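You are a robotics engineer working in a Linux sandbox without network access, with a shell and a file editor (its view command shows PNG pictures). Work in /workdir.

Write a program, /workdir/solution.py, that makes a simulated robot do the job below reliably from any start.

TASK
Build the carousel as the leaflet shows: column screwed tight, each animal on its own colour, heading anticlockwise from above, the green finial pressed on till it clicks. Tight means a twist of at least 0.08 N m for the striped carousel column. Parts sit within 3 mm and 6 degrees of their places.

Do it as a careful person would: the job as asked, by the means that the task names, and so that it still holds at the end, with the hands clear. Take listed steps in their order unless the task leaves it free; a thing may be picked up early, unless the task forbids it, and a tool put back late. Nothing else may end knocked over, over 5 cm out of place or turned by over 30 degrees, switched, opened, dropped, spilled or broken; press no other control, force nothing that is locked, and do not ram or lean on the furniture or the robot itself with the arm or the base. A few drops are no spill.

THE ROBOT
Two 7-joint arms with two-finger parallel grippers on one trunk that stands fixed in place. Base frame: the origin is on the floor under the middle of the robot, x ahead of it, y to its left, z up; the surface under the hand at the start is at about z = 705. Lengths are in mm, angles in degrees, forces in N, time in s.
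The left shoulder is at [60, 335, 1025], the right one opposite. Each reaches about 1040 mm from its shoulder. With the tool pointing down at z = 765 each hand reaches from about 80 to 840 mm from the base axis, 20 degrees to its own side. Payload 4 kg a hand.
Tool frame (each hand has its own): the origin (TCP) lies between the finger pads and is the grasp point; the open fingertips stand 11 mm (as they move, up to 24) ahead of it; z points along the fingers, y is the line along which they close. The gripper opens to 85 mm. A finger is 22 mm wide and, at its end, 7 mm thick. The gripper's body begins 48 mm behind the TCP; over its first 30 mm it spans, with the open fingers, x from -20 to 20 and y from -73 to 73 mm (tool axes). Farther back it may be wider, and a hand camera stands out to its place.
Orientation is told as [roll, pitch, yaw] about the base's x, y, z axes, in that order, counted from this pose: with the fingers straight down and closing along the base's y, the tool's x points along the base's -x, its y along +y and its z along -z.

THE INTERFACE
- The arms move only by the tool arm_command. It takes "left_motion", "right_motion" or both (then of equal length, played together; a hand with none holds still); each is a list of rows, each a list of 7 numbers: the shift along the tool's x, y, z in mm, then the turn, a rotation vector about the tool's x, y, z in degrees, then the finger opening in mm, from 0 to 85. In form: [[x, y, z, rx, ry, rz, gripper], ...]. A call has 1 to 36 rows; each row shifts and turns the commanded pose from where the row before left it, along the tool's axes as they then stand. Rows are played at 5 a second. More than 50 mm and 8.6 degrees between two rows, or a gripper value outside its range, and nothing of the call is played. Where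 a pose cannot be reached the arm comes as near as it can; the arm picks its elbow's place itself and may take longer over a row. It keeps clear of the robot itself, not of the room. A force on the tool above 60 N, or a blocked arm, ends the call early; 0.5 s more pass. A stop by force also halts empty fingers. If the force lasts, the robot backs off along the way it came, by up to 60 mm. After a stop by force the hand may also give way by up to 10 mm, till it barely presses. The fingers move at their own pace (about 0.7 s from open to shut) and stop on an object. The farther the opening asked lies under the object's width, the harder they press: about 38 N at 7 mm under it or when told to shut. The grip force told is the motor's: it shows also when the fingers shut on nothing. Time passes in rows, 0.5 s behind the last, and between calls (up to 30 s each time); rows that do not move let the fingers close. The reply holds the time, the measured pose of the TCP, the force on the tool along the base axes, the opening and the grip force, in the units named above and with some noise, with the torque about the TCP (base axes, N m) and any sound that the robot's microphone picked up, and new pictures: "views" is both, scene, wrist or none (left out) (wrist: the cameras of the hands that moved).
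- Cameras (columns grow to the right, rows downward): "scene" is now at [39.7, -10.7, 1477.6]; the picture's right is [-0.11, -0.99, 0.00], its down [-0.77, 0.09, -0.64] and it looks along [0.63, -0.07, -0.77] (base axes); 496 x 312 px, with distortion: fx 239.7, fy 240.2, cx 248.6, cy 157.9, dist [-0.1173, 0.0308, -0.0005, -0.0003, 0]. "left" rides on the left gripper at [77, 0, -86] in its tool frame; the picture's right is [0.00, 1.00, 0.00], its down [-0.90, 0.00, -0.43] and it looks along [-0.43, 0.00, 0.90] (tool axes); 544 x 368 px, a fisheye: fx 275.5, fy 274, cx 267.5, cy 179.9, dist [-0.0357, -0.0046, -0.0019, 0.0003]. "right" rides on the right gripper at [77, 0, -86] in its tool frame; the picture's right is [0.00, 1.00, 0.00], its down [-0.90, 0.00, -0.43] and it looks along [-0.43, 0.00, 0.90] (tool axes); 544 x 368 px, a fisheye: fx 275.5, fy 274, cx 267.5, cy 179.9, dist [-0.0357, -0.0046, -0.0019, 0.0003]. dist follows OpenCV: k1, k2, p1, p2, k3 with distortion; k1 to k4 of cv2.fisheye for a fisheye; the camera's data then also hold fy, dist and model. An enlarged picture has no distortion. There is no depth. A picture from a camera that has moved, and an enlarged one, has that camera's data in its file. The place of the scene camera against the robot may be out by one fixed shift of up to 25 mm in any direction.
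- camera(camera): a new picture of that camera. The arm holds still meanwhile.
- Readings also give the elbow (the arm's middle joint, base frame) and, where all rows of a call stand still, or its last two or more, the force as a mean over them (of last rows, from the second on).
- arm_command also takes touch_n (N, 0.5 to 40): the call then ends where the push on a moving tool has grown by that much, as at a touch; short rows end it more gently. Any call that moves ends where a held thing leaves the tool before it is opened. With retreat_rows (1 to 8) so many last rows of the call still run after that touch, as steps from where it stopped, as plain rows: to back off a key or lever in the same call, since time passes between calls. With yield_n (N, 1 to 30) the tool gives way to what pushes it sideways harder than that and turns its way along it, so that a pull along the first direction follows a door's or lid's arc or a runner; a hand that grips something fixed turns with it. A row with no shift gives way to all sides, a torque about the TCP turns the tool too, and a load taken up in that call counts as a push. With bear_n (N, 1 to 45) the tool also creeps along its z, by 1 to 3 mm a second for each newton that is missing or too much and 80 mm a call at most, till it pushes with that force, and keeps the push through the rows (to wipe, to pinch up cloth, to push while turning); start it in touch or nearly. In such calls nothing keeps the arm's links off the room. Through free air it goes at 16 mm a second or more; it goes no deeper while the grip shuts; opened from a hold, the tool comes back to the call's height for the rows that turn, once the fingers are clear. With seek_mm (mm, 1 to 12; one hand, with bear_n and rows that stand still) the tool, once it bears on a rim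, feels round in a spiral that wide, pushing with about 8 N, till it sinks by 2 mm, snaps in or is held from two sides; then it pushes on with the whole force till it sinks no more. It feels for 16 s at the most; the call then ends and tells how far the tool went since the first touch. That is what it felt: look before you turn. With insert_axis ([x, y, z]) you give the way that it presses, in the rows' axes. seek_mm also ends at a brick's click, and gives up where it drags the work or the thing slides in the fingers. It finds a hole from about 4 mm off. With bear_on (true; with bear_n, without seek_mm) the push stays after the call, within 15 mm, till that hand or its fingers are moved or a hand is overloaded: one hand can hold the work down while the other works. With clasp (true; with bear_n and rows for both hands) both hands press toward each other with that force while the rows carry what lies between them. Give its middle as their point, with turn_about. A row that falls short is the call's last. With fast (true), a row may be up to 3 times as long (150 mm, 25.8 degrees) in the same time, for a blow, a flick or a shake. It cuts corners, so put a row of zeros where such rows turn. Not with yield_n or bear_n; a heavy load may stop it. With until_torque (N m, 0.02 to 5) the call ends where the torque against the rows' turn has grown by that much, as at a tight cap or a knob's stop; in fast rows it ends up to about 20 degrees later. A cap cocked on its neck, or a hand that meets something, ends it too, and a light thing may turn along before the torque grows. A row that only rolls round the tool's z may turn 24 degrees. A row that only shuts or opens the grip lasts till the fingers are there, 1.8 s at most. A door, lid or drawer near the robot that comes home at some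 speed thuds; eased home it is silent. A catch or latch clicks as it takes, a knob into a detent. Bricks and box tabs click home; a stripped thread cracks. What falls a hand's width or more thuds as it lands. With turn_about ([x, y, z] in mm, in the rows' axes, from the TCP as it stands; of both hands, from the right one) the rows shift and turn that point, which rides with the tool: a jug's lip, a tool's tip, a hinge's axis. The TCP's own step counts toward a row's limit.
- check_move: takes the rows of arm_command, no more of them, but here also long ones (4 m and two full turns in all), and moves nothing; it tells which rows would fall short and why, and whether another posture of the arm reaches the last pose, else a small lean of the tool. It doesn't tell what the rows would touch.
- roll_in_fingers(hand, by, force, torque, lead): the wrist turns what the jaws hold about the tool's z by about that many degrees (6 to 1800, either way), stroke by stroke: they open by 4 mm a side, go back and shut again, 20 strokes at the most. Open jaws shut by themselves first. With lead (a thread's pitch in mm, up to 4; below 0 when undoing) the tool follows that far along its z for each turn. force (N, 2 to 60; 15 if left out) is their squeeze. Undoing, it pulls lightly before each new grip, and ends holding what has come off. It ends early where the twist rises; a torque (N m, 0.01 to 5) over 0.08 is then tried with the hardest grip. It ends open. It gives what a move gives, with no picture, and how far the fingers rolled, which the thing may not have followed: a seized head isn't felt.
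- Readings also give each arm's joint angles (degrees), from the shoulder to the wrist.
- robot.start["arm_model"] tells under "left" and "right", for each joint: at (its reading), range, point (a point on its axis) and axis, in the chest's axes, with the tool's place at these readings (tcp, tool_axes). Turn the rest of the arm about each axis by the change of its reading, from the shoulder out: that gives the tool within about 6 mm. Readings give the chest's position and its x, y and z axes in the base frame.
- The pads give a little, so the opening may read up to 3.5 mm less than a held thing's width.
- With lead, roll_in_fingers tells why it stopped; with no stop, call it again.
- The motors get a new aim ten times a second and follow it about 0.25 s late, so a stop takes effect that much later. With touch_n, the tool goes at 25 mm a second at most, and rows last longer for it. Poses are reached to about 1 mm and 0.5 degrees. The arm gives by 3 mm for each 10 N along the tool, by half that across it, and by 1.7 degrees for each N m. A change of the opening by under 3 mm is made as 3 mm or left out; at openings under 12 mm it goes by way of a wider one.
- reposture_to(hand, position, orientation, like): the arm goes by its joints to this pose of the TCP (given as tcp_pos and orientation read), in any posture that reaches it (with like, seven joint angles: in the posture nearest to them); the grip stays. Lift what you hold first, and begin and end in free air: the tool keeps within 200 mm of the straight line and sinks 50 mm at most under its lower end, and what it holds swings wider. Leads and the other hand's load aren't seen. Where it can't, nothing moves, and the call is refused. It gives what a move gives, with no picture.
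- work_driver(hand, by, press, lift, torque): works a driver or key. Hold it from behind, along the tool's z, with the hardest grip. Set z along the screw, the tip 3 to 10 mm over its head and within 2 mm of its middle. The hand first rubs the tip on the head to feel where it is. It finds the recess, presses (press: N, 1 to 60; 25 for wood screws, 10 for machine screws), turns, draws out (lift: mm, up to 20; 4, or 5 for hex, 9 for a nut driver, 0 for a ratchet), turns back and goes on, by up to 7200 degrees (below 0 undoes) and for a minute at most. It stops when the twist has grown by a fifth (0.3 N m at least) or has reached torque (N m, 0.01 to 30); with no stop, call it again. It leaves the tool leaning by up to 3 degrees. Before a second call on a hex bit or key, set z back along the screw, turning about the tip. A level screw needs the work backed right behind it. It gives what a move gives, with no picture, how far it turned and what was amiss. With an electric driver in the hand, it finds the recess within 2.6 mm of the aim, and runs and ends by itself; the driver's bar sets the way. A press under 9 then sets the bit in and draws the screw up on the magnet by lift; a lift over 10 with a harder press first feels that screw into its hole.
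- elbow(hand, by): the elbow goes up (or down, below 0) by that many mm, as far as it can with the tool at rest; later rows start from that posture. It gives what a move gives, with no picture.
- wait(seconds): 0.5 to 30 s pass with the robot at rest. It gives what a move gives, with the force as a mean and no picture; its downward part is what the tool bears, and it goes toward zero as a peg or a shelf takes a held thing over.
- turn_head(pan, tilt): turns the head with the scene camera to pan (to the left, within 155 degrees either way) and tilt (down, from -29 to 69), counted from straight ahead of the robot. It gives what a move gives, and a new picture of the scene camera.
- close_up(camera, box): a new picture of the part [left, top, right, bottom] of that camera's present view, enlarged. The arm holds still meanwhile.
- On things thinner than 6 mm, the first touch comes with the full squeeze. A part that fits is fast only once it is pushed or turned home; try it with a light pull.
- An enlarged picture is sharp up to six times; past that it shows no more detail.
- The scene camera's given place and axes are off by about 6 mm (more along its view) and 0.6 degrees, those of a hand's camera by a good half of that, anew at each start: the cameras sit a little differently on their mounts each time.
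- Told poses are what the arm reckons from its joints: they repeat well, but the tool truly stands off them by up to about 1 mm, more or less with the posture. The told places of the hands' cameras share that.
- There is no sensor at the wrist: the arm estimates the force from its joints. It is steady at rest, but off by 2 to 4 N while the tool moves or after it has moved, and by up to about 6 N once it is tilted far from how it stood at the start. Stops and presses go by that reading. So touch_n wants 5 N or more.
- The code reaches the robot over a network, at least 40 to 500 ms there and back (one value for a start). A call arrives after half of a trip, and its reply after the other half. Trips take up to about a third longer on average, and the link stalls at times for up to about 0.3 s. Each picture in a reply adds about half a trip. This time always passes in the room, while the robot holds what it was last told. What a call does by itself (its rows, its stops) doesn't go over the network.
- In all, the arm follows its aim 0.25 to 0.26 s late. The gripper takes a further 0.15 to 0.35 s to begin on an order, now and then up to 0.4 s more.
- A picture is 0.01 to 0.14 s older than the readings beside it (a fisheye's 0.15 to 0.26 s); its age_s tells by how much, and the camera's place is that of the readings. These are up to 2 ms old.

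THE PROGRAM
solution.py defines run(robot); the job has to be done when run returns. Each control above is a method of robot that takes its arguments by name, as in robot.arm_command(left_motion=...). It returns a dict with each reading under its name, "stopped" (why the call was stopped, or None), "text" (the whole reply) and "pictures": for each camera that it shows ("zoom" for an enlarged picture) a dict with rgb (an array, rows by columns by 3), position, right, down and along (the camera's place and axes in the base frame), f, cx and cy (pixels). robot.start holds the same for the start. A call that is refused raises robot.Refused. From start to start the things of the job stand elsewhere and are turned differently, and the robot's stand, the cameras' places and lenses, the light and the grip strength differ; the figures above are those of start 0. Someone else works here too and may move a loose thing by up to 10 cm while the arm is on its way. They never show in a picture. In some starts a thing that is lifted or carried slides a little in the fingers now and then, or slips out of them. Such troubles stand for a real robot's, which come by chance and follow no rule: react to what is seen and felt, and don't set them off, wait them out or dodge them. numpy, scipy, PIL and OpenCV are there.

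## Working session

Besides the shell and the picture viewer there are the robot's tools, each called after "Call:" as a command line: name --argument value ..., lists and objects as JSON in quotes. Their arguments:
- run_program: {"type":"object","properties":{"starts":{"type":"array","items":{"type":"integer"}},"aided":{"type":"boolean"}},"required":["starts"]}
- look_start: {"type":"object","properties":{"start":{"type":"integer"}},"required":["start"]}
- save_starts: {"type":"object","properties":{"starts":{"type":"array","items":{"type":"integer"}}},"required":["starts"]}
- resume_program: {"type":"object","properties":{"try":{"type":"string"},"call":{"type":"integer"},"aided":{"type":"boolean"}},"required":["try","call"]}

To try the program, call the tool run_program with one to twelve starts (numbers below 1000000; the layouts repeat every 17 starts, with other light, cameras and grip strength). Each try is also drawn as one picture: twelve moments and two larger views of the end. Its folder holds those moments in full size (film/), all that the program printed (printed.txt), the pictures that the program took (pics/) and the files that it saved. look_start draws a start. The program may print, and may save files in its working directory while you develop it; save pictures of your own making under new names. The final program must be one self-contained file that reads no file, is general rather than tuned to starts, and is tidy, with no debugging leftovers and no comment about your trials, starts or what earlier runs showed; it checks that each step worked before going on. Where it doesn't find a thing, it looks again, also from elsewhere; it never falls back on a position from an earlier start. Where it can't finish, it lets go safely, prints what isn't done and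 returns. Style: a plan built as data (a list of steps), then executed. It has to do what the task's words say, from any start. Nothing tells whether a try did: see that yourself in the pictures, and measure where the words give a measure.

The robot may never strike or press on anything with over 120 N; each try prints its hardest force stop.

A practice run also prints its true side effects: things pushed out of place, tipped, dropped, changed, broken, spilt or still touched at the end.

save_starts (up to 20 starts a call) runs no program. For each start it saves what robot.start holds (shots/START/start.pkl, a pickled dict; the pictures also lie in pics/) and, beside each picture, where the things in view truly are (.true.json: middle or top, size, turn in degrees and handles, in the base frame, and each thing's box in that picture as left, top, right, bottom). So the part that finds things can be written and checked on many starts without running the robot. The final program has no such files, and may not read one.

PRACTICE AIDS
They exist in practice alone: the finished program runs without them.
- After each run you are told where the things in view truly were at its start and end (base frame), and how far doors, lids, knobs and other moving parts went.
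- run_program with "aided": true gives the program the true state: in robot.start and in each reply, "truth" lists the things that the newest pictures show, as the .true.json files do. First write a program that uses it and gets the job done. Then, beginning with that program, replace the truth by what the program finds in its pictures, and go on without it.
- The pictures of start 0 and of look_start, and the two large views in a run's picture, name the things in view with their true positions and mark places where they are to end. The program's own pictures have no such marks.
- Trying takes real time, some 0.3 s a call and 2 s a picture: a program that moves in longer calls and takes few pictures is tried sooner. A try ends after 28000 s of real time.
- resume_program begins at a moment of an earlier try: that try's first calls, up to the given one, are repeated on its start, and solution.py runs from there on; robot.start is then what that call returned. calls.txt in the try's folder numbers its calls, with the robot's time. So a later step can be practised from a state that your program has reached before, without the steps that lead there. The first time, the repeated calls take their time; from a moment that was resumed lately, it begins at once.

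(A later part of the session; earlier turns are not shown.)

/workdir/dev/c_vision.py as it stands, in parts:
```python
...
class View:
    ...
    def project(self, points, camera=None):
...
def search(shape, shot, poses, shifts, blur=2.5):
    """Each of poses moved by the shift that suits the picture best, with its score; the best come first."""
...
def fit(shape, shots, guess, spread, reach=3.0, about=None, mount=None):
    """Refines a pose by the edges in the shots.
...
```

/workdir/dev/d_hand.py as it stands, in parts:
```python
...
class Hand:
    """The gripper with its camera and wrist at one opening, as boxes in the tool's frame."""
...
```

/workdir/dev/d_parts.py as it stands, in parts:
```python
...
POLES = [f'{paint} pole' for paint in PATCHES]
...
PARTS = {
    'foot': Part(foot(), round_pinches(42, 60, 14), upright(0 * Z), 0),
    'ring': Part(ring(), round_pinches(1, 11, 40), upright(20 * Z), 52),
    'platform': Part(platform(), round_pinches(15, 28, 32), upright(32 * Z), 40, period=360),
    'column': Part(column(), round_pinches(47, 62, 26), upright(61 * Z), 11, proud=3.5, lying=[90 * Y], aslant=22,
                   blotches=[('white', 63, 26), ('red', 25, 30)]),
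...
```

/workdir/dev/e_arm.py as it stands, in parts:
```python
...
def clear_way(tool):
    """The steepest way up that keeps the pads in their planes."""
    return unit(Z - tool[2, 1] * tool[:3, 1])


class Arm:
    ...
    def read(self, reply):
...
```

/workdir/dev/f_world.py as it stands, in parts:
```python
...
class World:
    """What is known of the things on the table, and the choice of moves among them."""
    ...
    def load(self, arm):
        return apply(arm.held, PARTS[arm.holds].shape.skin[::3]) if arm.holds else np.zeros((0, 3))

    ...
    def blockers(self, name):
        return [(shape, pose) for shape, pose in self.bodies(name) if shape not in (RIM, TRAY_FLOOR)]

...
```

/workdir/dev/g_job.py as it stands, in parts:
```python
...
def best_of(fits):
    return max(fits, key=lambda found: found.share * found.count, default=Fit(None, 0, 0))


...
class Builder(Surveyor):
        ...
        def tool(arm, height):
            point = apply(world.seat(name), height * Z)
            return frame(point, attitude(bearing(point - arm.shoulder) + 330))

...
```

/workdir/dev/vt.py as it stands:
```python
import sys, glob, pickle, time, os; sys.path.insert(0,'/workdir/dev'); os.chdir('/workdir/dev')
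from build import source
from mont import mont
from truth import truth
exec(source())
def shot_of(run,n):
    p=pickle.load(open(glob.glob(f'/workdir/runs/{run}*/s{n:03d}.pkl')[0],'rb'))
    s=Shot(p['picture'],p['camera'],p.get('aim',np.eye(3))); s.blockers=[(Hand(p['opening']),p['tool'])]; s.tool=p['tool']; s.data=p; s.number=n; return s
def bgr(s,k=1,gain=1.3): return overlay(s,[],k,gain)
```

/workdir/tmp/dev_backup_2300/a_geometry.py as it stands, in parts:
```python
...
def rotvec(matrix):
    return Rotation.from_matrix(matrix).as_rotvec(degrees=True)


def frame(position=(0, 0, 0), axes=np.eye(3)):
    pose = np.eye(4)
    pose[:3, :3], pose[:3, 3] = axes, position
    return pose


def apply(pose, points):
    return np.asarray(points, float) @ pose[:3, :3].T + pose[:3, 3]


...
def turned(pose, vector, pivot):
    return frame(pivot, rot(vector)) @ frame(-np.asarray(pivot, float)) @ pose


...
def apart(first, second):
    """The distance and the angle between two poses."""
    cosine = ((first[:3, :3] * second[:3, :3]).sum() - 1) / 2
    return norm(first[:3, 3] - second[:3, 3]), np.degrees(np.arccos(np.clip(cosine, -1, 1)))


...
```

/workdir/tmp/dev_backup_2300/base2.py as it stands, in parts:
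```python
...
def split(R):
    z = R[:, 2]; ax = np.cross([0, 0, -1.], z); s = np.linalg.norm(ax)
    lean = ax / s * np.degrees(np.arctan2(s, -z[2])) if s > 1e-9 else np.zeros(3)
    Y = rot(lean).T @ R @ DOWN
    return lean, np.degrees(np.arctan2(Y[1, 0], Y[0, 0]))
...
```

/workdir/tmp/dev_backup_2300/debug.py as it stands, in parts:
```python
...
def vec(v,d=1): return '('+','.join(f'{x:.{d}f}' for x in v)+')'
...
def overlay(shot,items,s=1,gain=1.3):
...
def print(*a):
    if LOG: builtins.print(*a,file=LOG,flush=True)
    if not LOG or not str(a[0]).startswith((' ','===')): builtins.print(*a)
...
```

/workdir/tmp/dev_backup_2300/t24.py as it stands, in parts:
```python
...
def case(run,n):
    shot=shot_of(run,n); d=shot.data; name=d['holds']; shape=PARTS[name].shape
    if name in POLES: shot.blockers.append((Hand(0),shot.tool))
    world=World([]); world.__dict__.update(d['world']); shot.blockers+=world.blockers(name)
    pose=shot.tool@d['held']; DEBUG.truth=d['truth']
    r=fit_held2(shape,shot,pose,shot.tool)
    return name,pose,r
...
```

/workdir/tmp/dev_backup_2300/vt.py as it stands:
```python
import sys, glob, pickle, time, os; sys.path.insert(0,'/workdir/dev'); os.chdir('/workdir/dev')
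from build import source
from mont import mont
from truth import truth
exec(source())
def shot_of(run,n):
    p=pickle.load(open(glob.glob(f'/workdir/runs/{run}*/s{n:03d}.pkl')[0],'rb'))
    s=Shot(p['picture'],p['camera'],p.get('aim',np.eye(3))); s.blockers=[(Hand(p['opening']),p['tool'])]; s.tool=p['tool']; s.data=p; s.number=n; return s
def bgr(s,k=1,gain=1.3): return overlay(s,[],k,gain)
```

```bash
cd /workdir/dev; sed -n 572,650p ../runs/033_start111/log.txt | cut -c1-190; cat > t30.py <<'E'
exec(open('/workdir/dev/t24.py').read().split("if __name__")[0])
for run,n in (('033_start111',184),('033_start111',186),('033_start107',79),('033_start101',70),('033_start102',165),('033_start111',142)):
    name,pose,r=case(run,n)
    builtins.print(run,n,name,*[f'{x.share:.2f}/{x.count} {vec(x.pose[:3,3]-pose[:3,3])} {apart(x.pose,pose)[1]:.0f} |' for x in r if x.pose is not None])
E
python3 t30.py
```

```text
   #473 t777 r 8 (561.7,115.1,769.7) y-121 l0 F(-0,-2,1) M-0.01 o36.0 q66,20
 FIT finial hover [176] (561.2,115.4,711.1) y-0.3 t(0.3,-0.3) 0.91 158  
   #475 t780 r 6 (560.5,114.5,738.8) y-120 l0 F(0,-0,-0) M0.03 o36.0 q63,21 touch_n=9
   #476 t781 r 1 (560.6,114.6,739.0) y-120 l0 F(0,-0,0) M0.03 o22.8 q63,21
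   #477 t782 r 3 (560.5,114.9,774.1) y-120 l0 F(0,-1,1) M0.06 o22.8 q66,20
   #478 t786 r 13 (626.0,-62.0,1024.7) y-152 l0 F(0,-2,1) M-0.06 o22.8 q96,6
 FIT canopy seated [177] (636.5,-56.0,828.4) y-91.8 t(0.0,-0.0) 0.82 317  
 FIT finial held [178] (626.9,-61.8,996.3) y-31.8 t(0.3,0.2) 0.94 125  
  in hand change (0.1,-0.2,-0.5) (0.1,0.2,0.0)
   #481 t790 r 9 (635.2,-56.0,924.9) y-152 l0 F(1,-1,0) M-0.09 o22.8 q80,8
 FIT finial held [179] (636.3,-56.1,896.9) y-31.8 t(0.0,-0.1) 0.84 114  
  in hand change (0.1,-0.3,0.4) (-0.1,-0.1,-0.0)
   #483 t793 r 5 (636.3,-55.5,902.8) y-152 l0 F(0,-1,7) M0.04 o22.8 q77,8 touch_n=7
 LOWERED finial height 6.3 [1.   0.36]
   #484 t794 r 1 (635.8,-55.5,918.7) y-152 l0 F(-0,-1,-1) M-0.07 o22.8 q80,7
   #485 t796 r 9 (627.0,-60.1,1025.8) y-151 l0 F(1,-2,1) M0.05 o22.8 q96,6
 FIT canopy seated [180] (636.6,-56.0,828.5) y-91.9 t(0.0,-0.0) 0.82 320  
 FIT finial held [181] (627.8,-60.0,998.0) y-31.8 t(0.2,0.2) 0.92 123  
  in hand change (-0.2,0.2,0.2) (0.2,0.2,0.0)
   #488 t800 r 9 (636.8,-56.8,924.6) y-152 l1 F(1,0,-0) M-0.03 o22.8 q80,7
 FIT finial held [182] (637.7,-56.9,896.7) y-31.8 t(-0.3,-0.2) 0.84 114  
  in hand change (0.0,-0.1,-0.1) (-0.3,-0.1,-0.0)
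   #490 t803 r 5 (637.1,-55.1,902.2) y-151 l1 F(-0,-1,0) M0.06 o22.4 q77,7 touch_n=7 stopped in row 4 (right hand): the force on the tool changed by as much as was asked; the commanded pose 
 LOWERED finial height 5.8 [0.19 0.79]
   #491 t805 r 9 (637.1,-55.6,900.4) y-152 l0 F(-0,-0,4) M-0.01 o22.4 q76,7 touch_n=14
 LOWERED finial height 4.0 [0.24 0.6 ]
   #492 t806 r 1 (636.4,-56.5,920.3) y-152 l0 F(0,0,-1) M0.05 o22.4 q80,7
   #493 t809 r 9 (627.2,-60.0,1026.3) y-152 l0 F(1,-0,1) M-0.1 o22.4 q96,6
 FIT canopy seated [183] (636.6,-55.8,828.5) y-91.9 t(0.0,-0.0) 0.82 317  
 FIT finial held [184] (620.5,-64.0,997.7) y-32.5 t(-10.5,20.0) 0.86 78  
  in hand change (-7.6,-3.9,-0.7) (-10.3,19.9,-0.6)
   #496 t813 r 9 (632.1,-57.1,926.2) y-151 l23 F(2,-1,-1) M0.03 o22.4 q40,21
 FIT finial held [185] (641.3,-52.5,900.1) y-31.3 t(10.7,-19.9) 0.71 90  
  in hand change (5.6,3.0,3.3) (10.3,-19.9,0.5)
   #498 t816 r 9 (635.6,-55.0,925.3) y-152 l0 F(2,-0,1) M-0.03 o22.4 q80,8
 FIT finial held [186] (624.4,-60.8,899.7) y-33.9 t(-18.5,38.6) 0.9 71  
  in hand change (-10.9,-5.3,2.5) (-19.2,38.4,-1.9)
   #500 t820 r 13 (630.7,-62.7,924.6) y-120 l43 F(2,-2,-0) M0.16 o22.4 q17,70
   #501 t822 r 5 (631.3,-62.1,897.6) y-120 l43 F(2,0,2) M-0.07 o22.4 q12,72 touch_n=7
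 LOWERED finial height 1.8 [0.81 0.41]
   #502 t824 r 1 (630.3,-62.2,895.7) y-120 l43 F(0,-1,1) M-0.09 o33.2 q12,72 heard: thud
   #503 t825 r 2 (628.6,-61.5,931.5) y-120 l43 F(2,-2,1) M0.13 o33.2 q17,70
 FIT canopy seated [187] (635.9,-56.6,828.4) y-91.9 t(0.0,-0.0) 0.85 195  
 FIT finial seated [188] (638.9,-53.6,866.5) y-91.9 t(0.0,0.0) 0.0 0  
   #506 t828 r 8 (606.2,-103.4,955.5) y-119 l43 F(2,-2,0) M0.1 o33.2 q21,72
 FIT canopy seated [189] (635.9,-56.7,828.5) y-91.9 t(0.0,-0.0) 0.9 272  
 FIT finial seated [190] (638.9,-53.7,866.5) y-91.9 t(0.0,0.0) 0.0 0  
   #509 t832 r 12 (622.0,-79.9,987.7) y-120 l0 F(2,-1,0) M-0.08 o33.2 q86,33
 FIT canopy seated [191] (636.2,-55.6,828.6) y-91.9 t(0.0,-0.0) 0.83 309  
 FIT finial seated [192] (633.2,-58.6,866.5) y-91.9 t(0.0,0.0) 0.0 0  
   #512 t838 r 18 (645.3,-61.1,973.2) y150 l0 F(0,-1,0) M0.02 o33.2 q90,-52
 FIT canopy seated [193] (636.1,-56.0,828.5) y-91.9 t(-0.0,-0.0) 0.9 308  
 FIT finial seated [194] (636.1,-53.0,866.5) y-91.9 t(0.0,0.0) 0.0 0  
Trouble with the finial on the spindle: the finial does not sit right
   #515 t842 r 11 (633.2,-61.1,1031.1) y180 l22 F(1,-1,1) M-0.01 o85.2 q58,-30
 SPOTS finial 195 (777,-63) 0.62
 FIT finial spotted [196] (776.4,-63.1,713.9) y-153.2 t(36.6,-72.3) 0.97 181  
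 MOVE finial right cost 136 width 23+13 y-156 l16 y103 l75 turn 0 cpu 122
   #518 t857 r 11 (757.4,-69.8,847.6) y180 l15 F(0,-2,1) M-0.01 o85.2 q60,-22
 FIT finial measured [197] (774.9,-63.5,713.9) y-153.5 t(36.2,-72.6) 1.0 156  
   #520 t862 r 16 (696.2,-185.0,813.6) y-120 l30 F(1,-1,0) M0.02 o85.2 q33,61
 FIT finial measured [197, 198] (775.4,-63.9,714.6) y-154.1 t(35.5,-73.1) 0.86 301  
 MOVE finial right cost 135 width 23+13 y-157 l16 y103 l75 turn 0 cpu 135
   #522 t878 r 15 (760.0,-85.7,765.3) y-157 l16 F(1,-0,-1) M-0.01 o36.0 q75,11
 FIT finial hover [199] (774.9,-64.1,714.6) y-153.2 t(36.7,-72.5) 0.82 153  
   #524 t880 r 5 (756.2,-79.1,739.7) y-157 l16 F(1,-1,1) M0.09 o36.0 q74,12 touch_n=9
   #525 t882 r 1 (756.2,-79.1,739.8) y-156 l16 F(1,-1,-1) M0.11 o22.4 q74,12
   #526 t883 r 3 (756.1,-79.6,773.7) y-156 l16 F(1,0,-1) M-0.05 o22.4 q79,11
   #527 t889 r 27 (605.7,-37.9,1022.6) y-30 l15 F(0,-1,0) M0.06 o22.4 q82,105
 FIT canopy seated [200] (635.5,-55.1,828.5) y-91.9 t(0.0,-0.0) 0.88 326  
 FIT finial held [201] (595.5,-31.1,990.4) y-16.1 t(31.6,51.0) 0.81 108  
  in hand change (0.5,0.5,0.3) (0.3,-0.2,-1.1)
   #530 t894 r 14 (620.1,-39.8,923.3) y-45 l75 F(1,-1,1) M-0.05 o22.4 q86,52
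 FIT finial held [202] (635.2,-55.7,896.5) y-31.6 t(0.0,0.1) 0.83 109  
  in hand change (0.3,-0.1,-0.1) (0.1,-0.1,0.3)
   #532 t897 r 5 (620.3,-38.7,900.3) y-46 l75 F(0,-2,2) M0.04 o22.4 q86,50 touch_n=7 stopped in row 5 (right hand): the force on the tool changed by as much as was asked; the commanded pose 
 LOWERED finial height 5.1 [-0.03  0.31]
   #533 t900 r 9 (620.7,-39.2,895.3) y-46 l75 F(-2,-2,2) M0.14 o22.4 q85,50 touch_n=14
 LOWERED finial height -0.0 [0.24 0.  ]
033_start111 184 finial 0.56/71 (-0.6,-0.3,0.6) 0 | 0.55/70 (-0.5,-0.2,0.7) 0 | 0.82/64 (-12.0,-6.4,2.0) 42 |
033_start111 186 finial 0.59/73 (-0.4,-0.3,-0.7) 0 | 0.59/74 (-0.4,-0.4,-0.7) 0 | 0.87/68 (-7.6,-4.2,-0.7) 27 |
033_start107 79 yellow pole 0.68/79 (0.1,0.2,-0.4) 0 | 0.83/53 (-0.2,0.3,21.7) 1 | 0.89/66 (-4.2,-0.9,13.5) 6 |
033_start101 70 ring 0.54/82 (-0.1,0.4,3.1) 0 | 0.56/85 (0.2,0.1,3.6) 0 | 0.77/138 (-0.9,1.3,1.6) 13 |
033_start102 165 rabbit 0.12/21 (-0.1,-0.3,-0.0) 0 | 0.25/49 (1.5,5.9,12.6) 1 | 0.95/167 (5.0,9.3,14.3) 33 |
033_start111 142 rabbit 0.48/75 (-0.1,-1.0,1.4) 1 | 0.47/73 (0.2,-1.0,2.2) 1 | 0.93/139 (4.5,0.9,4.3) 10 |
```

```bash
cd /workdir/dev; grep -n -B12 -A16 "FIT ring held \[70\]" ../runs/033_start101/log.txt | cut -c1-150; python3 - <<'E'
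import glob,re,collections
for f in sorted(glob.glob('../runs/0[23][0-9]*/log.txt')):
    L=open(f).read().split('\n')
    for i,l in enumerate(L):
        m=re.match(r'  in hand change \((.*?)\) \((.*?)\)',l)
        if m and sum(float(x)**2 for x in m[2].split(','))>25 and f.split('/')[2]>='027': print(f.split('/')[2],L[i-1][:110],l[16:])
E
```

```text
107- FIT ring held [67] (516.8,40.4,886.9) y14.9 t(0.1,0.3) 0.9 138  
108-  in hand change (0.5,0.2,0.0) (0.1,-0.1,-0.0)
109-   #98 t166 l 8 (523.8,31.6,825.0) y135 l0 F(-1,-1,1) M0.12 o39.6 q55,-1
110- FIT ring held [68] (523.3,32.2,799.7) y15.0 t(0.0,-0.0) 0.94 145  
111-  in hand change (-0.4,-0.1,0.1) (0.0,-0.1,0.0)
112-   #100 t169 l 9 (523.0,31.3,789.7) y135 l0 F(0,-2,-2) M0.08 o39.6 q50,-2 touch_n=7 stopped in row 5 (left hand): the force on the tool changed by
113- LOWERED ring height 39.4 [-0.19 -0.19]
114-   #101 t172 l 13 (523.6,31.7,784.7) y135 l0 F(-0,-1,-2) M0.13 o39.6 q50,-2 touch_n=14 stopped in row 10 (left hand): the force on the tool change
115- LOWERED ring height 34.4 [0.41 0.15]
116-   #102 t173 l 2 (523.4,33.5,824.1) y135 l0 F(0,-2,-0) M-0.03 o39.6 q55,-1
117-   #103 t176 l 8 (516.5,38.9,912.3) y135 l0 F(-1,-0,0) M0.17 o39.6 q66,1
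118- FIT foot seated [69] (522.2,34.3,705.0) y0.0 t(0.0,-0.0) 1.0 207  
119: FIT ring held [70] (514.7,41.3,887.8) y15.7 t(10.6,12.5) 0.78 139  
120-  in hand change (-1.4,1.8,0.8) (10.7,12.5,0.7)
121-   #106 t180 l 14 (520.1,32.4,823.8) y-165 l17 F(1,-0,-2) M0.11 o39.6 q38,-68
122- FIT ring held [71] (524.2,34.0,800.2) y74.4 t(1.1,-0.3) 0.87 154  
123-  in hand change (0.5,-0.4,0.7) (1.1,-0.3,-0.8)
124-   #108 t183 l 9 (519.5,33.6,789.0) y-165 l16 F(1,-0,-1) M0.0 o39.6 q32,-69 touch_n=7 stopped in row 5 (left hand): the force on the tool changed 
125- LOWERED ring height 40.3 [0.19 0.49]
126-   #109 t187 l 13 (519.3,33.2,750.4) y-165 l16 F(-1,-1,0) M0.32 o39.6 q28,-70 touch_n=14 stopped in row 13 (left hand): the force on the tool chan
127- LOWERED ring height 1.7 [-0.2   0.04]
128-   #110 t188 l 1 (519.2,33.2,750.3) y-165 l16 F(-1,-1,-1) M0.31 o49.5 q28,-70
129-   #111 t189 l 1 (519.2,32.4,775.8) y-165 l16 F(-1,-1,-2) M0.06 o49.5 q31,-69
130- FIT foot seated [72] (523.9,34.7,705.0) y0.0 t(-0.0,-0.0) 1.0 161  
131- FIT ring seated [73] (522.5,34.5,724.6) y-1.5 t(-0.5,0.6) 0.74 112  
132-=== STEP 4 the platform on the ring call 113 t 189 cpu 52
133- MOVE platform left cost 2 width 32+13 y-168 l0 y150 l0 turn 0 cpu 53
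134-   #114 t194 l 18 (670.4,412.4,879.9) y-168 l0 F(-2,-1,-1) M-0.02 o49.5 q69,-6
135- FIT platform measured [74] (628.4,402.0,711.2) y-32.9 t(-0.1,-0.3) 0.87 494  
027_start16  FIT fish held [5] (645.5,38.3,881.4) y144.0 t(-5.0,3.8) 0.88 143  T d(0.7,-0.2,0.2) y144 t6  (0.7,0.4,9.5) (-5.0,3.8,0.4)
027_start16  FIT rabbit held [27] (484.3,62.2,866.0) y-121.2 t(-10.0,-16.1) 0.91 151  T d(-1.0,0.9,0.1) y-122 t19  (4.1,-1.6,4.1) (-10.9,-15.4,5.7)
031_start27  FIT blue pole held [7] (619.8,-10.7,802.6) y-16.9 t(-0.0,11.7) 0.91 116  T d(-4.0,0.3,-26.5) y-103 t0  (-12.6,-0.1,-7.4) (-0.2,11.7,0.5)
031_start27  FIT blue pole held [31] (609.4,-80.5,749.8) y-2.2 t(-1.1,7.2) 0.93 120  T d(-5.4,-0.5,-33.6) y-88 t4  (-9.5,-1.4,-23.0) (-1.2,7.3,0.5)
031_start27  FIT blue pole held [50] (616.1,-81.6,762.7) y-2.8 t(-0.6,5.3) 0.91 127  T d(-2.3,-0.1,-34.5) y-88 t7  (-4.0,-0.1,-10.0) (-0.7,5.1,-0.3)
031_start27  FIT blue pole held [84] (770.2,-297.6,751.1) y-29.9 t(-1.3,-8.2) 0.79 94  T d(2.0,-0.5,-17.4) y-116 t8  (11.5,-2.3,10.5) (-1.0,-8.5,0.1)
033_start101  FIT ring held [70] (514.7,41.3,887.8) y15.7 t(10.6,12.5) 0.78 139    (-1.4,1.8,0.8) (10.7,12.5,0.7)
033_start102  FIT rabbit held [165] (601.9,5.8,877.0) y-92.0 t(12.4,-29.0) 0.94 167    (5.0,9.3,14.3) (9.4,-30.0,11.9)
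033_start107  FIT yellow pole held [79] (680.8,-79.3,774.6) y15.4 t(-2.5,10.1) 0.92 91    (-9.4,-2.4,1.8) (-2.5,10.3,0.2)
033_start107  FIT yellow pole held [80] (699.8,-74.8,773.5) y14.7 t(2.3,-10.3) 0.53 61    (9.5,2.3,0.1) (2.4,-10.3,-0.1)
033_start107  FIT yellow pole held [82] (635.8,8.2,796.5) y14.8 t(2.5,-10.2) 1.0 114    (9.1,2.8,0.7) (2.7,-10.1,-0.0)
033_start111  FIT rabbit held [142] (578.6,51.4,869.5) y-92.9 t(21.6,5.2) 0.92 138    (4.5,0.9,4.4) (3.8,-8.6,-2.3)
033_start111  FIT finial held [184] (620.5,-64.0,997.7) y-32.5 t(-10.5,20.0) 0.86 78    (-7.6,-3.9,-0.7) (-10.3,19.9,-0.6)
033_start111  FIT finial held [185] (641.3,-52.5,900.1) y-31.3 t(10.7,-19.9) 0.71 90    (5.6,3.0,3.3) (10.3,-19.9,0.5)
033_start111  FIT finial held [186] (624.4,-60.8,899.7) y-33.9 t(-18.5,38.6) 0.9 71    (-10.9,-5.3,2.5) (-19.2,38.4,-1.9)
```

```bash
cd /workdir/dev; grep -n -B12 -A24 "FIT yellow pole held \[79\]" ../runs/033_start107/log.txt | cut -c1-150; python3 - <<'E'
import cv2,numpy as np,glob
ims=[cv2.resize(cv2.imread(glob.glob(f'../runs/033_start107/f{n:03d}_*')[0]),(480,480)) for n in (78,79,80,82)]
cv2.imwrite('/workdir/tmp/m.jpg',np.vstack([np.hstack(ims[:2]),np.hstack(ims[2:])]))
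E
```

```text
293- FIT yellow pole measured [75] (610.9,-292.7,711.0) y-1.3 t(0.2,0.0) 0.91 201  
294- MOVE yellow pole right cost 2 width 8+13 y179 l0 y-165 l0 turn 0 cpu 49
295-   #253 t454 r 7 (610.8,-293.1,843.3) y179 l0 F(-0,-2,0) M0.04 o20.5 q58,-19
296- FIT yellow pole hover [76] (611.3,-292.7,711.0) y-1.3 t(0.1,0.0) 0.94 208  
297-   #255 t457 r 7 (611.7,-292.8,800.1) y179 l0 F(-1,1,3) M0.14 o20.5 q53,-21 touch_n=9
298-   #256 t459 r 1 (611.8,-292.8,800.4) y179 l0 F(-1,1,4) M0.15 o8.0 q53,-21
299-   #257 t460 r 3 (611.7,-293.7,835.5) y178 l0 F(-1,1,-1) M-0.04 o8.0 q57,-20
300-   #258 t464 r 14 (595.3,-2.3,900.3) y-166 l0 F(-2,-0,0) M-0.15 o8.0 q77,-28
301- FIT platform seated [77] (643.8,-103.7,737.0) y-60.1 t(0.0,-0.0) 0.89 504  
302- FIT yellow pole held [78] (594.7,-3.5,810.7) y14.6 t(-0.1,0.3) 1.0 116  
303-  in hand change (0.3,-0.9,-0.2) (0.0,-0.0,0.0)
304-   #261 t469 r 9 (690.1,-75.9,862.4) y-165 l0 F(-2,-0,1) M-0.06 o8.0 q81,-15
305: FIT yellow pole held [79] (680.8,-79.3,774.6) y15.4 t(-2.5,10.1) 0.92 91  
306-  in hand change (-9.4,-2.4,1.8) (-2.5,10.3,0.2)
307-   #263 t472 r 8 (684.0,-77.4,861.5) y-165 l11 F(-0,1,2) M-0.05 o8.0 q60,-23
308- FIT yellow pole held [80] (699.8,-74.8,773.5) y14.7 t(2.3,-10.3) 0.53 61  
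309-  in hand change (9.5,2.3,0.1) (2.4,-10.3,-0.1)
310-   #265 t475 r 5 (683.8,-77.4,837.2) y-165 l11 F(0,-2,2) M0.0 o8.0 q56,-24 touch_n=7 stopped in row 5 (right hand): the force on the tool changed 
311- LOWERED yellow pole height 9.2 [1.03 0.58]
312-   #266 t477 r 1 (683.7,-78.0,860.2) y-166 l11 F(-1,1,-0) M-0.06 o8.0 q59,-23
313-   #267 t480 r 9 (620.4,5.2,883.9) y-165 l11 F(-0,-0,-1) M-0.06 o8.0 q60,-33
314- FIT platform seated [81] (643.2,-104.4,737.2) y-59.6 t(0.0,-0.0) 0.89 495  
315- FIT yellow pole held [82] (635.8,8.2,796.5) y14.8 t(2.5,-10.2) 1.0 114  
316-  in hand change (9.1,2.8,0.7) (2.7,-10.1,-0.0)
317-   #270 t484 r 9 (690.2,-76.7,862.0) y-165 l0 F(0,-0,-1) M-0.03 o8.0 q82,-15
318- FIT yellow pole held [83] (690.6,-78.2,771.8) y15.0 t(-0.7,-0.4) 0.75 88  
319-  in hand change (0.6,-0.5,-1.5) (-0.7,-0.4,-0.1)
320-   #272 t488 r 5 (690.7,-77.2,828.6) y-165 l0 F(-2,-1,2) M-0.07 o8.0 q78,-15 touch_n=7 stopped in row 5 (right hand): the force on the tool change
321- LOWERED yellow pole height -1.6 [ 0.38 -0.29]
322-   #273 t489 r 1 (690.5,-77.2,828.5) y-165 l0 F(-2,-1,0) M-0.06 o17.5 q78,-15
323-   #274 t490 r 2 (690.7,-77.5,871.1) y-165 l0 F(1,1,-1) M-0.17 o17.5 q83,-14
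324- FIT platform seated [84] (643.4,-104.0,737.1) y-59.9 t(0.0,-0.0) 0.96 331  
325- FIT yellow pole seated [85] (689.3,-77.6,740.0) y-59.9 t(-1.8,-1.2) 0.82 202  
326-=== STEP 9 the blue pole in its hole call 276 t 490 cpu 53
327- MOVE blue pole right cost 2 width 8+13 y179 l0 y165 l0 turn 0 cpu 53
328-   #277 t495 r 11 (688.3,-295.9,886.1) y179 l0 F(-0,-2,-1) M-0.08 o17.5 q74,-14
329- FIT blue pole measured [86] (661.1,-293.7,711.0) y-1.2 t(0.1,-0.0) 0.96 213  
```

View /workdir/tmp/m.jpg

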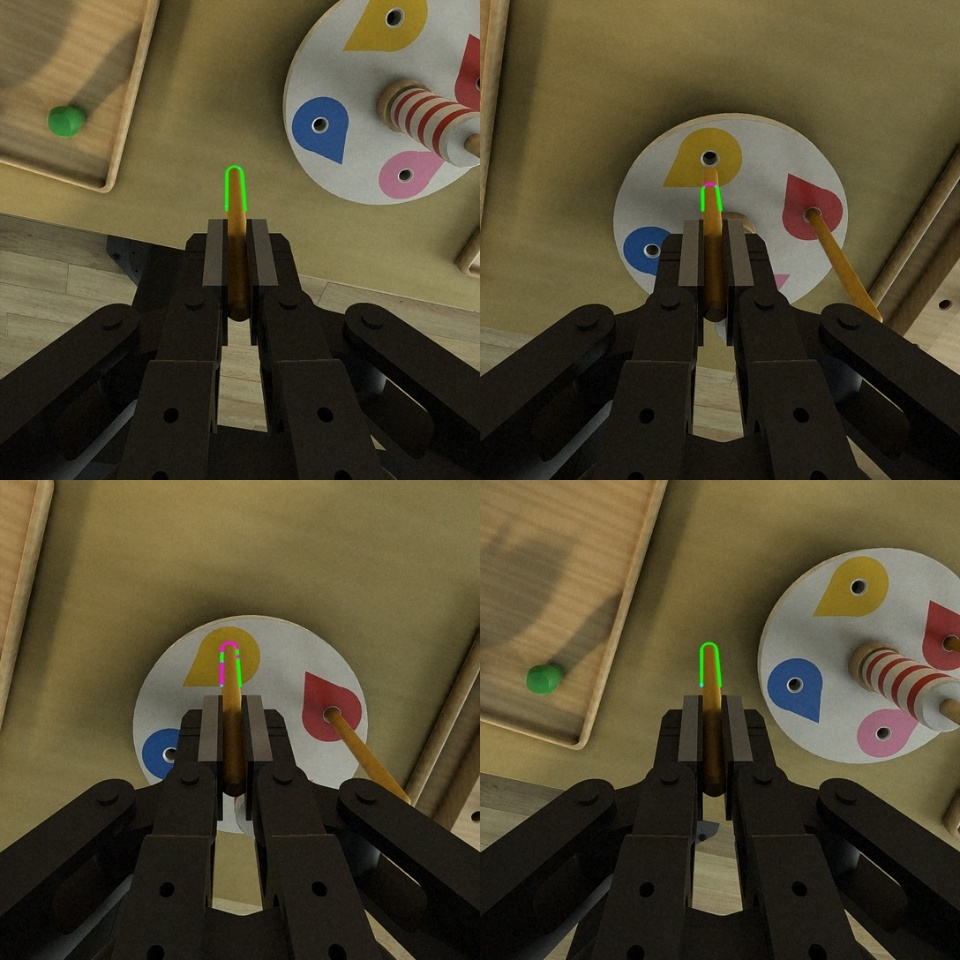

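```bash
cd /workdir/dev; cat > t31.py <<'E'
exec(open('/workdir/dev/t24.py').read().split("if __name__")[0])
ims=[]
for n in (181,182,184,185):
    shot=shot_of('033_start111',n)
    h=shot_of('033_start111',182).data['held']
    pose=shot.tool@h
    im=overlay(shot,[(PARTS['finial'].shape,pose)],2,2.0)
    c=shot.project(apply(pose,PARTS['finial'].shape.centre))*2
    x,y=map(int,c); ims.append(cv2.resize(im[max(y-240,0):y+240,max(x-240,0):x+240],(480,480)))
cv2.imwrite('/workdir/tmp/m.jpg',np.vstack([np.hstack(ims[:2]),np.hstack(ims[2:])]))
E
python3 t31.py; grep -n -A12 "^def finial" b_shapes.py
```

```text
189:def finial():
190-    return Shape([(0, 0), (8.8, 0), (8.8, 9.3), (11.6, 16), (11.5, 18.7), (8, 25), (1, 27.2), (0, 27.2)],
191-                 'green').outline(spacing=0.6)
192-
193-
194-PATCHES = ['red', 'yellow', 'blue', 'pink']  # anticlockwise round the platform
195-
196-# The animals' side views as x, z pairs, the nose toward +x and the bore along x = 0.
197-PROFILES = {
198-    'dog': [(-19.9, 0), (-10.2, 0), (-10.2, 9.2), (-2.2, 8.9), (2.8, 9.2), (9, 10.1), (9, 0), (17.8, 0), (17.8, 21.8),
199-            (21.1, 23), (22.8, 24.2), (29.7, 24.9), (29.7, 30.8), (25.9, 31.9), (24.5, 34.9), (22, 36.9), (18.6, 37.8),
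200-            (14.9, 37.9), (11, 42), (10.3, 36.6), (8.5, 32.4), (8.5, 25.7), (1.1, 26.6), (-4.7, 26.8), (-12.2, 25.7),
201-            (-18.9, 23), (-25.1, 32.3), (-27.9, 30.8), (-22.1, 16.1), (-19.9, 14.3)],
```

View /workdir/tmp/m.jpg

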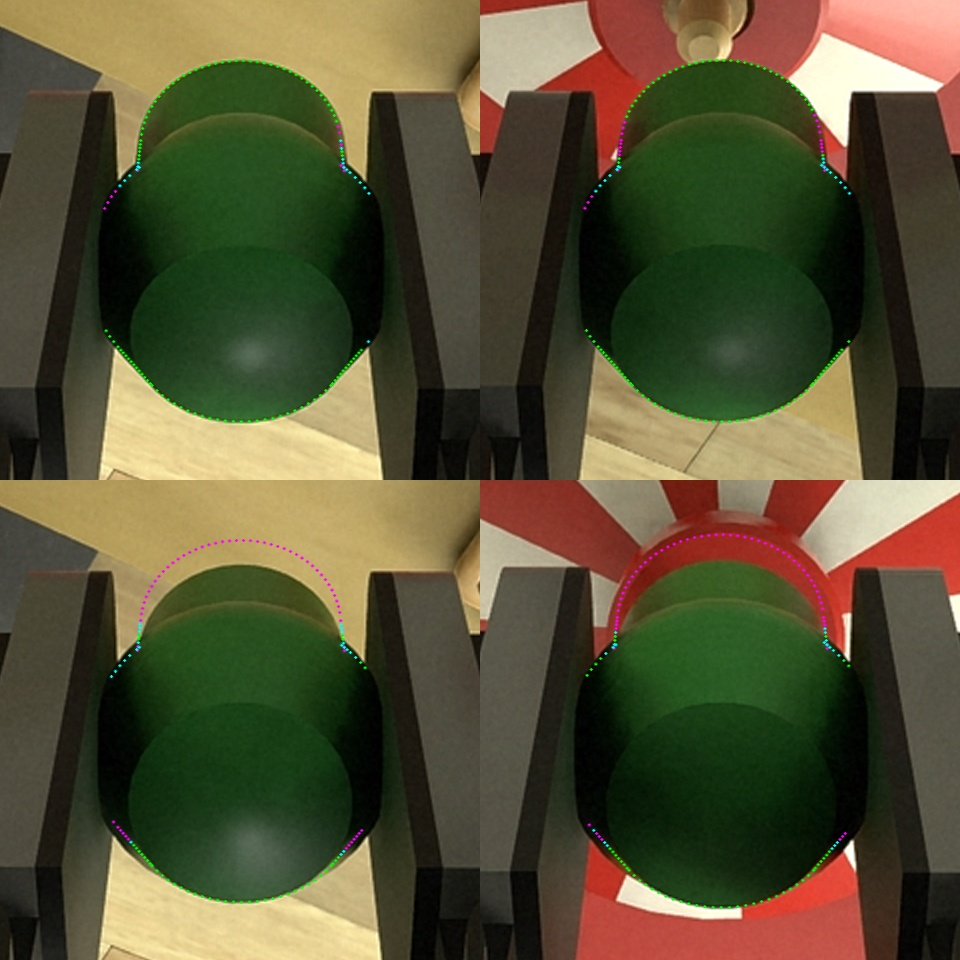

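```bash
cd /workdir/dev; python3 - <<'E'
import glob,re,collections
for part in ('finial','ring','column','platform','canopy'):
  out=[]
  for f in sorted(glob.glob('../runs/0[23][0-9]*/log.txt')):
    if f.split('/')[2]<'024': continue
    h=re.findall(r' LOWERED %s height (\S+)'%part,open(f).read())
    if h: out.append(','.join(h))
  print(part,' | '.join(out))
E
```

```text
finial 4.6,-0.8 | 0.1 | 4.3,-0.9 | 0.1 | -0.2 | 0.1 | 4.8,0.7 | 4.2,-1.1 | 4.2,-0.9 | 0.2 | -0.0 | 4.8,-0.4 | 0.3 | -0.2 | 5.5,0.5 | 0.1 | 0.0 | 3.8,0.1 | 3.9,-1.1 | 0.1 | 0.5 | 6.3,5.8,4.0,1.8,5.1,-0.0
ring -0.2 | 0.2 | -0.2 | 0.2 | -0.8 | 0.5 | -0.9 | -0.1 | -0.4 | 0.1 | -0.9 | 39.4,34.4,40.3,1.7 | -0.3 | -0.3 | 0.2 | -0.4 | 2.3 | 38.7,30.6,39.6,0.2 | -0.4 | 36.5,-1.0 | 0.1 | -0.4
column -1.2 | -1.1 | -0.8 | -0.8 | -1.4 | -0.2 | -2.2 | 0.9 | -0.2 | -0.4 | -1.3 | 1.2 | -1.4 | 4.5,-0.2 | -0.4 | -0.5 | -1.2 | -0.3 | -0.7 | -1.3 | -2.2 | -1.0
platform -0.1 | 0.3 | -0.0 | 0.4 | -0.3 | 14.2,0.9 | 0.1 | 0.4 | -0.5 | -0.2 | -0.7 | 0.1 | 0.1 | -0.1 | -0.2 | 0.1 | 1.4 | -0.0 | -0.3 | -0.3 | -0.6 | 26.3,0.5
canopy -0.3 | 0.1 | -0.3 | -0.2 | -1.3 | -0.1 | -1.1 | -0.2 | -0.0 | -0.3 | -1.7 | -0.9 | -0.0 | -0.6 | -0.1 | -0.3 | -0.7 | -0.3 | -0.3 | -1.7 | -0.3 | -0.1
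```

```bash
cd /workdir/dev; grep -n -A26 "^def search" c_vision.py; cat > t32.py <<'E'
exec(open('/workdir/dev/t24.py').read().split("if __name__")[0])
P=builtins.print
for run,n,n0 in (('033_start111',184,182),('033_start111',185,182),('033_start111',186,182),('033_start107',79,78),('033_start101',70,68)):
    shot=shot_of(run,n); d=shot.data; name=d['holds']; shape=PARTS[name].shape
    if name in POLES: shot.blockers.append((Hand(0),shot.tool))
    world=World([]); world.__dict__.update(d['world']); shot.blockers+=world.blockers(name)
    tool=shot.tool; pose=tool@shot_of(run,n0).data['held']
    closing, up, pivot = tool[:3, 1], clear_way(tool), apply(tool, 15 * Z)
    pads = frame(pivot, np.stack([np.cross(closing, up), closing, up], 1))
    f=fit(shape, [shot], pose, [0.3, 0.6, 1, 0.7, 0.2, 1], about=pads)
    P(run,n,name,f'nominal {f.share:.2f}/{f.count}')
    poses = [turned(pose, by * closing, pivot) for by in range(-42, 43, 3)]
    t=time.time()
    guesses = search(shape, shot, poses, np.outer(np.arange(-20, 8, 1.5), up), blur=2)
    ang=lambda p: rotvec(p[:3,:3]@pose[:3,:3].T)@closing
    for s,g in guesses[:12]:
        f=fit(shape,[shot],g,[3, 0.6, 3, 2, 3, 4],about=pads)
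        P(f'   {s:.2f} {ang(g):.0f} -> {ang(f.pose):.0f} {f.share:.2f}/{f.count}',end='')
    P(time.time()-t)
E
python3 t32.py
```

```text
130:def search(shape, shot, poses, shifts, blur=2.5):
131-    """Each of poses moved by the shift that suits the picture best, with its score; the best come first."""
132-    ranked = []
133-    for pose in poses:
134-        index, _, normals = shot.edges(shape, pose, most=160)
135-        if len(index) < 12:
136-            continue
137-        points = apply(pose, shape.edges[index, 0])
138-        pixels, side = shot.project(points[:, None] + shifts), (blur * shot.scale(points)[:, None] * normals)[:, None]
139-        inner, outer = (shot.sample(shape.channels[index], pixels + way * side) for way in (1, -1))
140-        scores = np.clip(inner - outer, -0.7, 0.7).sum(0) / (len(index) + 10)
141-        ranked.append((scores.max(), shifted(pose, shifts[scores.argmax()])))
142-    return sorted(ranked, key=lambda entry: -entry[0])
143-
144-
145-def fit(shape, shots, guess, spread, reach=3.0, about=None, mount=None):
146-    """Refines a pose by the edges in the shots.
147-
148-    spread: how far the guess may be out, along and about the axes of the frame about (the base's axes
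149-    at the shape's centre if none is given).  Given a mount, the camera's place on the hand is refined
150-    too: mount is changed in place, and the shots' cameras with it.
151-    """
152-    about = frame(apply(guess, shape.centre)) if about is None else about
153-    spread = np.array([*spread, *([] if mount is None else [1, 1, 1.5, 0.1, 0.1, 0.1]), 0.15], float)
154-    change, cameras = np.zeros(len(spread)), [shot.camera for shot in shots]
155-
156-    def state(change):
033_start111 184 finial nominal 0.69/87
   0.53 -39 -> -40 0.81/63   0.53 -36 -> -35 0.83/65   0.53 -27 -> -22 0.86/77   0.53 -30 -> -11 0.96/94   0.52 -24 -> -22 0.87/79   0.52 -33 -> -32 0.82/64   0.52 -42 -> -41 0.74/58   0.49 -3 -> -10 0.96/111   0.49 -18 -> -10 0.94/96   0.49 -6 -> -10 0.93/98   0.48 -9 -> -10 0.93/97   0.47 -21 -> -11 0.95/950.2736525535583496
033_start111 185 finial nominal 0.73/92
   0.62 -24 -> -27 0.57/45   0.61 -27 -> -29 0.58/47   0.60 -30 -> -31 0.59/48   0.60 -33 -> -20 0.64/65   0.58 -21 -> -11 0.84/75   0.58 -9 -> -10 0.87/97   0.57 -18 -> -10 0.86/86   0.57 -36 -> -36 0.57/46   0.56 -15 -> -10 0.87/90   0.56 -6 -> -10 0.87/98   0.55 -12 -> -10 0.86/90   0.55 -3 -> -10 0.87/1010.3656342029571533
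033_start111 186 finial nominal 0.46/58
   0.56 -36 -> -36 0.82/64   0.56 -39 -> -41 0.85/66   0.55 -30 -> -27 0.83/65   0.55 -27 -> -23 0.91/84   0.55 -42 -> -42 0.90/69   0.55 -33 -> -11 0.87/84   0.55 -24 -> -11 0.86/84   0.53 -18 -> -10 0.85/86   0.52 -6 -> -10 0.85/88   0.52 -9 -> -10 0.84/87   0.52 -21 -> -10 0.86/85   0.52 -3 -> -10 0.87/970.37833666801452637
033_start107 79 yellow pole nominal 0.69/81
   0.52 -6 -> -8 0.91/77   0.52 -9 -> -11 0.92/91   0.50 -3 -> 1 0.71/81   0.47 -12 -> -12 0.92/98   0.44 0 -> 2 0.71/79   0.42 3 -> 3 0.69/75   0.41 -39 -> -40 0.35/6   0.40 -36 -> -37 0.44/8   0.38 -42 -> -42 0.35/6   0.27 6 -> 4 0.70/73   0.15 21 -> 21 0.34/46   0.12 9 -> 6 0.70/710.45525550842285156
033_start101 70 ring nominal 0.53/81
   0.48 -18 -> -16 0.74/134   0.48 -3 -> -11 0.78/139   0.48 -6 -> -12 0.76/139   0.48 -9 -> -13 0.77/141   0.47 -12 -> -14 0.73/132   0.47 -30 -> -31 0.77/118   0.47 -21 -> -18 0.79/142   0.47 -24 -> -19 0.76/118   0.47 -33 -> -33 0.75/117   0.47 -15 -> -15 0.73/134   0.47 -27 -> -29 0.76/117   0.46 0 -> -11 0.77/1430.4123563766479492
```

```bash
cd /workdir/dev; cat > t33.py <<'E'
exec(open('/workdir/dev/t24.py').read().split("if __name__")[0])
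P=builtins.print
def three(shape, shot, pose, tool):
    closing, up, pivot = tool[:3, 1], clear_way(tool), apply(tool, 15 * Z)
    pads = frame(pivot, np.stack([np.cross(closing, up), closing, up], 1))
    out=[fit(shape, [shot], pose, [0.3, 0.6, 1, 0.7, 0.2, 1], about=pads)]
    for turns, spread in (([0], [0.3, 0.6, 2, 0.7, 0.2, 1]), (range(-42, 43, 3), [3, 0.6, 3, 2, 3, 4])):
        poses = [turned(pose, by * closing, pivot) for by in turns]
        guesses = search(shape, shot, poses, np.outer(np.arange(-20, 8, 1.5), up), blur=2)[:12]
        fits=[fit(shape, [shot], guess, spread, about=pads) for _, guess in guesses]
        out.append(best_of(fits[:3]))
    out.append(best_of(fits))
    return out
res=[]
for f in sorted(glob.glob(f'../runs/033*/log.txt'))[int(sys.argv[1])::2]:
    run=f.split('/')[2]; taken=None
    for l in open(f):
        if re.match(r' FIT .* hover ',l): taken=None
        m=re.match(r' FIT .* held \[(\d+)\]',l)
        if not m: continue
        shot=shot_of(run,int(m[1])); d=shot.data; name=d['holds']; shape=PARTS[name].shape
        if taken is None: taken=d['held']
        if name in POLES: shot.blockers.append((Hand(0),shot.tool))
        world=World([]); world.__dict__.update(d['world']); shot.blockers+=world.blockers(name)
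        pose=shot.tool@taken
        r=three(shape,shot,pose,shot.tool)
        res.append((run,int(m[1]),name,[(x.share,x.count,*(apart(x.pose,pose) if x.pose is not None else (0,0))) for x in r]))
pickle.dump(res,open(f'/workdir/tmp/held{sys.argv[1]}.pkl','wb'))
E
(OMP_NUM_THREADS=1 python3 t33.py 0 & OMP_NUM_THREADS=1 python3 t33.py 1; wait); python3 - <<'E'
import pickle
res=sum((pickle.load(open(f'/workdir/tmp/held{k}.pkl','rb')) for k in (0,1)),[])
print(len(res))
for run,n,name,r in sorted(res):
    base=r[1] if r[1][1]>1.12*r[0][1] and r[1][0]>r[0][0] else r[0]
    if r[3][1]>1.08*base[1] and r[3][0]>1.12*base[0] or base[0]<0.6: print(run[-3:],n,name,*[f'{s:.2f}/{c} {d:.1f}mm {a:.0f}° |' for s,c,d,a in (base,r[2],r[3])],f'x{r[3][1]/base[1]:.2f} x{r[3][0]/base[0]:.2f}')
E
```

```text
343
101 70 ring 0.54/82 3.2mm 0° | 0.78/139 2.5mm 16° | 0.79/140 2.5mm 18° | x1.71 x1.48
101 71 ring 0.66/102 3.9mm 0° | 0.87/154 2.3mm 16° | 0.88/155 2.3mm 17° | x1.52 x1.32
101 84 column 0.69/156 0.9mm 0° | 0.80/183 3.3mm 1° | 0.80/183 3.3mm 1° | x1.17 x1.16
101 85 column 0.70/160 1.2mm 0° | 0.81/186 2.6mm 1° | 0.82/188 2.7mm 1° | x1.18 x1.16
101 128 dog 0.70/94 1.7mm 1° | 0.78/106 2.7mm 4° | 0.80/109 2.7mm 4° | x1.16 x1.15
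102 76 yellow pole 0.53/56 1.8mm 0° | 0.77/57 6.5mm 4° | 0.77/57 6.5mm 4° | x1.02 x1.46
102 106 dog 0.65/92 1.6mm 1° | 0.76/102 3.4mm 3° | 0.76/102 3.4mm 3° | x1.11 x1.17
102 165 rabbit 0.18/32 6.6mm 1° | 0.94/167 18.1mm 34° | 0.95/168 18.0mm 33° | x5.25 x5.16
102 166 rabbit 0.11/19 1.0mm 0° | 0.96/160 18.5mm 34° | 0.97/161 18.5mm 34° | x8.47 x8.63
103 54 column 0.70/158 0.7mm 0° | 0.82/187 2.6mm 1° | 0.82/187 2.6mm 1° | x1.18 x1.17
103 116 duck 0.59/89 0.7mm 0° | 0.70/102 4.7mm 7° | 0.72/105 5.6mm 7° | x1.18 x1.22
104 90 yellow pole 0.72/87 1.9mm 1° | 0.85/78 7.2mm 6° | 0.90/113 13.0mm 9° | x1.30 x1.24
104 125 dog 0.66/92 2.1mm 1° | 0.74/105 2.7mm 5° | 0.79/108 4.5mm 4° | x1.17 x1.21
105 105 dog 0.69/98 1.5mm 0° | 0.80/109 3.9mm 4° | 0.81/111 3.9mm 4° | x1.13 x1.17
105 106 dog 0.64/90 1.3mm 1° | 0.71/96 3.0mm 5° | 0.75/103 3.6mm 5° | x1.14 x1.18
106 142 fish 0.74/103 2.9mm 1° | 0.99/143 4.4mm 4° | 0.99/143 4.4mm 4° | x1.39 x1.35
106 143 fish 0.73/101 2.8mm 1° | 0.92/133 4.6mm 4° | 0.92/133 4.6mm 4° | x1.32 x1.27
107 79 yellow pole 0.69/81 1.0mm 0° | 0.92/91 9.9mm 11° | 0.92/98 11.1mm 12° | x1.21 x1.34
107 80 yellow pole 0.53/61 1.0mm 0° | 0.61/11 48.4mm 40° | 0.53/54 7.0mm 3° | x0.89 x1.02
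109 77 red pole 0.81/83 1.0mm 1° | 0.98/133 22.4mm 5° | 0.98/133 22.4mm 5° | x1.60 x1.20
110 106 dog 0.56/79 0.9mm 1° | 0.79/108 3.8mm 4° | 0.79/108 3.8mm 4° | x1.37 x1.42
110 107 dog 0.65/92 1.6mm 1° | 0.74/101 2.5mm 5° | 0.76/103 3.0mm 4° | x1.12 x1.16
111 77 yellow pole 0.75/92 1.5mm 1° | 0.89/78 8.0mm 4° | 0.91/112 15.3mm 8° | x1.22 x1.22
111 142 rabbit 0.47/72 2.2mm 1° | 0.92/138 6.2mm 10° | 0.93/140 6.2mm 10° | x1.94 x2.00
111 143 rabbit 0.58/88 2.3mm 0° | 0.88/131 5.9mm 10° | 0.88/131 5.9mm 10° | x1.49 x1.53
111 184 finial 0.52/65 0.9mm 0° | 0.86/78 8.6mm 23° | 0.95/105 2.9mm 10° | x1.62 x1.83
111 185 finial 0.71/90 1.5mm 0° | 0.58/48 8.8mm 31° | 0.89/103 2.9mm 10° | x1.14 x1.24
111 186 finial 0.50/61 0.4mm 0° | 0.90/71 13.8mm 43° | 0.88/97 2.8mm 10° | x1.59 x1.78
```

```bash
cd /workdir/dev; grep -n -B6 -A14 "FIT red pole held \[77\]" ../runs/033_start109/log.txt | cut -c1-150; python3 - <<'E'
import cv2,numpy as np,glob
ims=[cv2.resize(cv2.imread(glob.glob(f'../runs/033_start109/f{n:03d}_*')[0]),(480,480)) for n in (77,78)]
cv2.imwrite('/workdir/tmp/m.jpg',np.hstack(ims))
E
```

```text
293-   #254 t455 r 3 (637.9,-281.7,835.2) y-175 l5 F(-2,-0,-1) M-0.05 o8.0 q52,-16
294-   #255 t458 r 10 (670.2,-189.7,904.2) y180 l5 F(-1,-1,-1) M-0.14 o8.0 q67,-25
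295- FIT platform seated [75] (706.7,-77.9,736.9) y-45.5 t(-0.0,0.0) 0.92 544  
296- FIT red pole held [76] (671.3,-190.5,814.3) y-0.5 t(-0.3,-0.2) 1.0 103  
297-  in hand change (-0.1,-0.8,-0.3) (-0.3,0.0,0.0)
298-   #258 t463 r 9 (743.4,-115.4,863.5) y180 l5 F(-0,-1,-1) M0.05 o8.0 q79,-24
299: FIT red pole held [77] (743.9,-115.9,774.0) y-0.5 t(-0.9,0.1) 0.81 83  
300-  in hand change (-0.1,-0.2,0.4) (-0.9,0.0,-0.1)
301-   #260 t466 r 5 (743.2,-117.0,828.4) y180 l6 F(0,1,1) M0.15 o8.0 q73,-25 touch_n=7 stopped in row 5 (right hand): the force on the tool changed b
302- LOWERED red pole height -1.1 [ 0.45 -0.09]
303-   #261 t468 r 1 (742.8,-116.8,827.7) y180 l6 F(-0,1,-0) M0.13 o17.6 q73,-25
304-   #262 t469 r 2 (742.7,-117.6,872.6) y180 l6 F(-1,1,-0) M0.03 o17.6 q78,-24
305- FIT platform seated [78] (706.4,-77.8,736.9) y-44.9 t(-0.0,-0.0) 0.91 411  
306- FIT red pole seated [79] (744.2,-115.4,739.9) y-44.8 t(0.7,-0.3) 0.9 219  
307-=== STEP 8 the yellow pole in its hole call 264 t 469 cpu 53
308- MOVE yellow pole right cost 37 width 8+13 y-145 l10 y60 l10 turn 0 cpu 53
309-   #265 t474 r 11 (692.7,-274.3,910.9) y-145 l10 F(-1,-1,-0) M-0.06 o17.6 q99,22
310- FIT yellow pole measured [80] (687.9,-277.5,710.9) y4.6 t(-0.0,0.0) 0.9 199  
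311- MOVE yellow pole right cost 37 width 8+13 y-145 l10 y60 l10 turn 0 cpu 54
312-   #267 t477 r 8 (689.6,-276.2,844.1) y-145 l10 F(-2,-2,-0) M-0.1 o20.5 q88,18
313- FIT yellow pole hover [81] (688.1,-277.2,710.9) y4.6 t(-0.0,0.1) 0.9 198  
```

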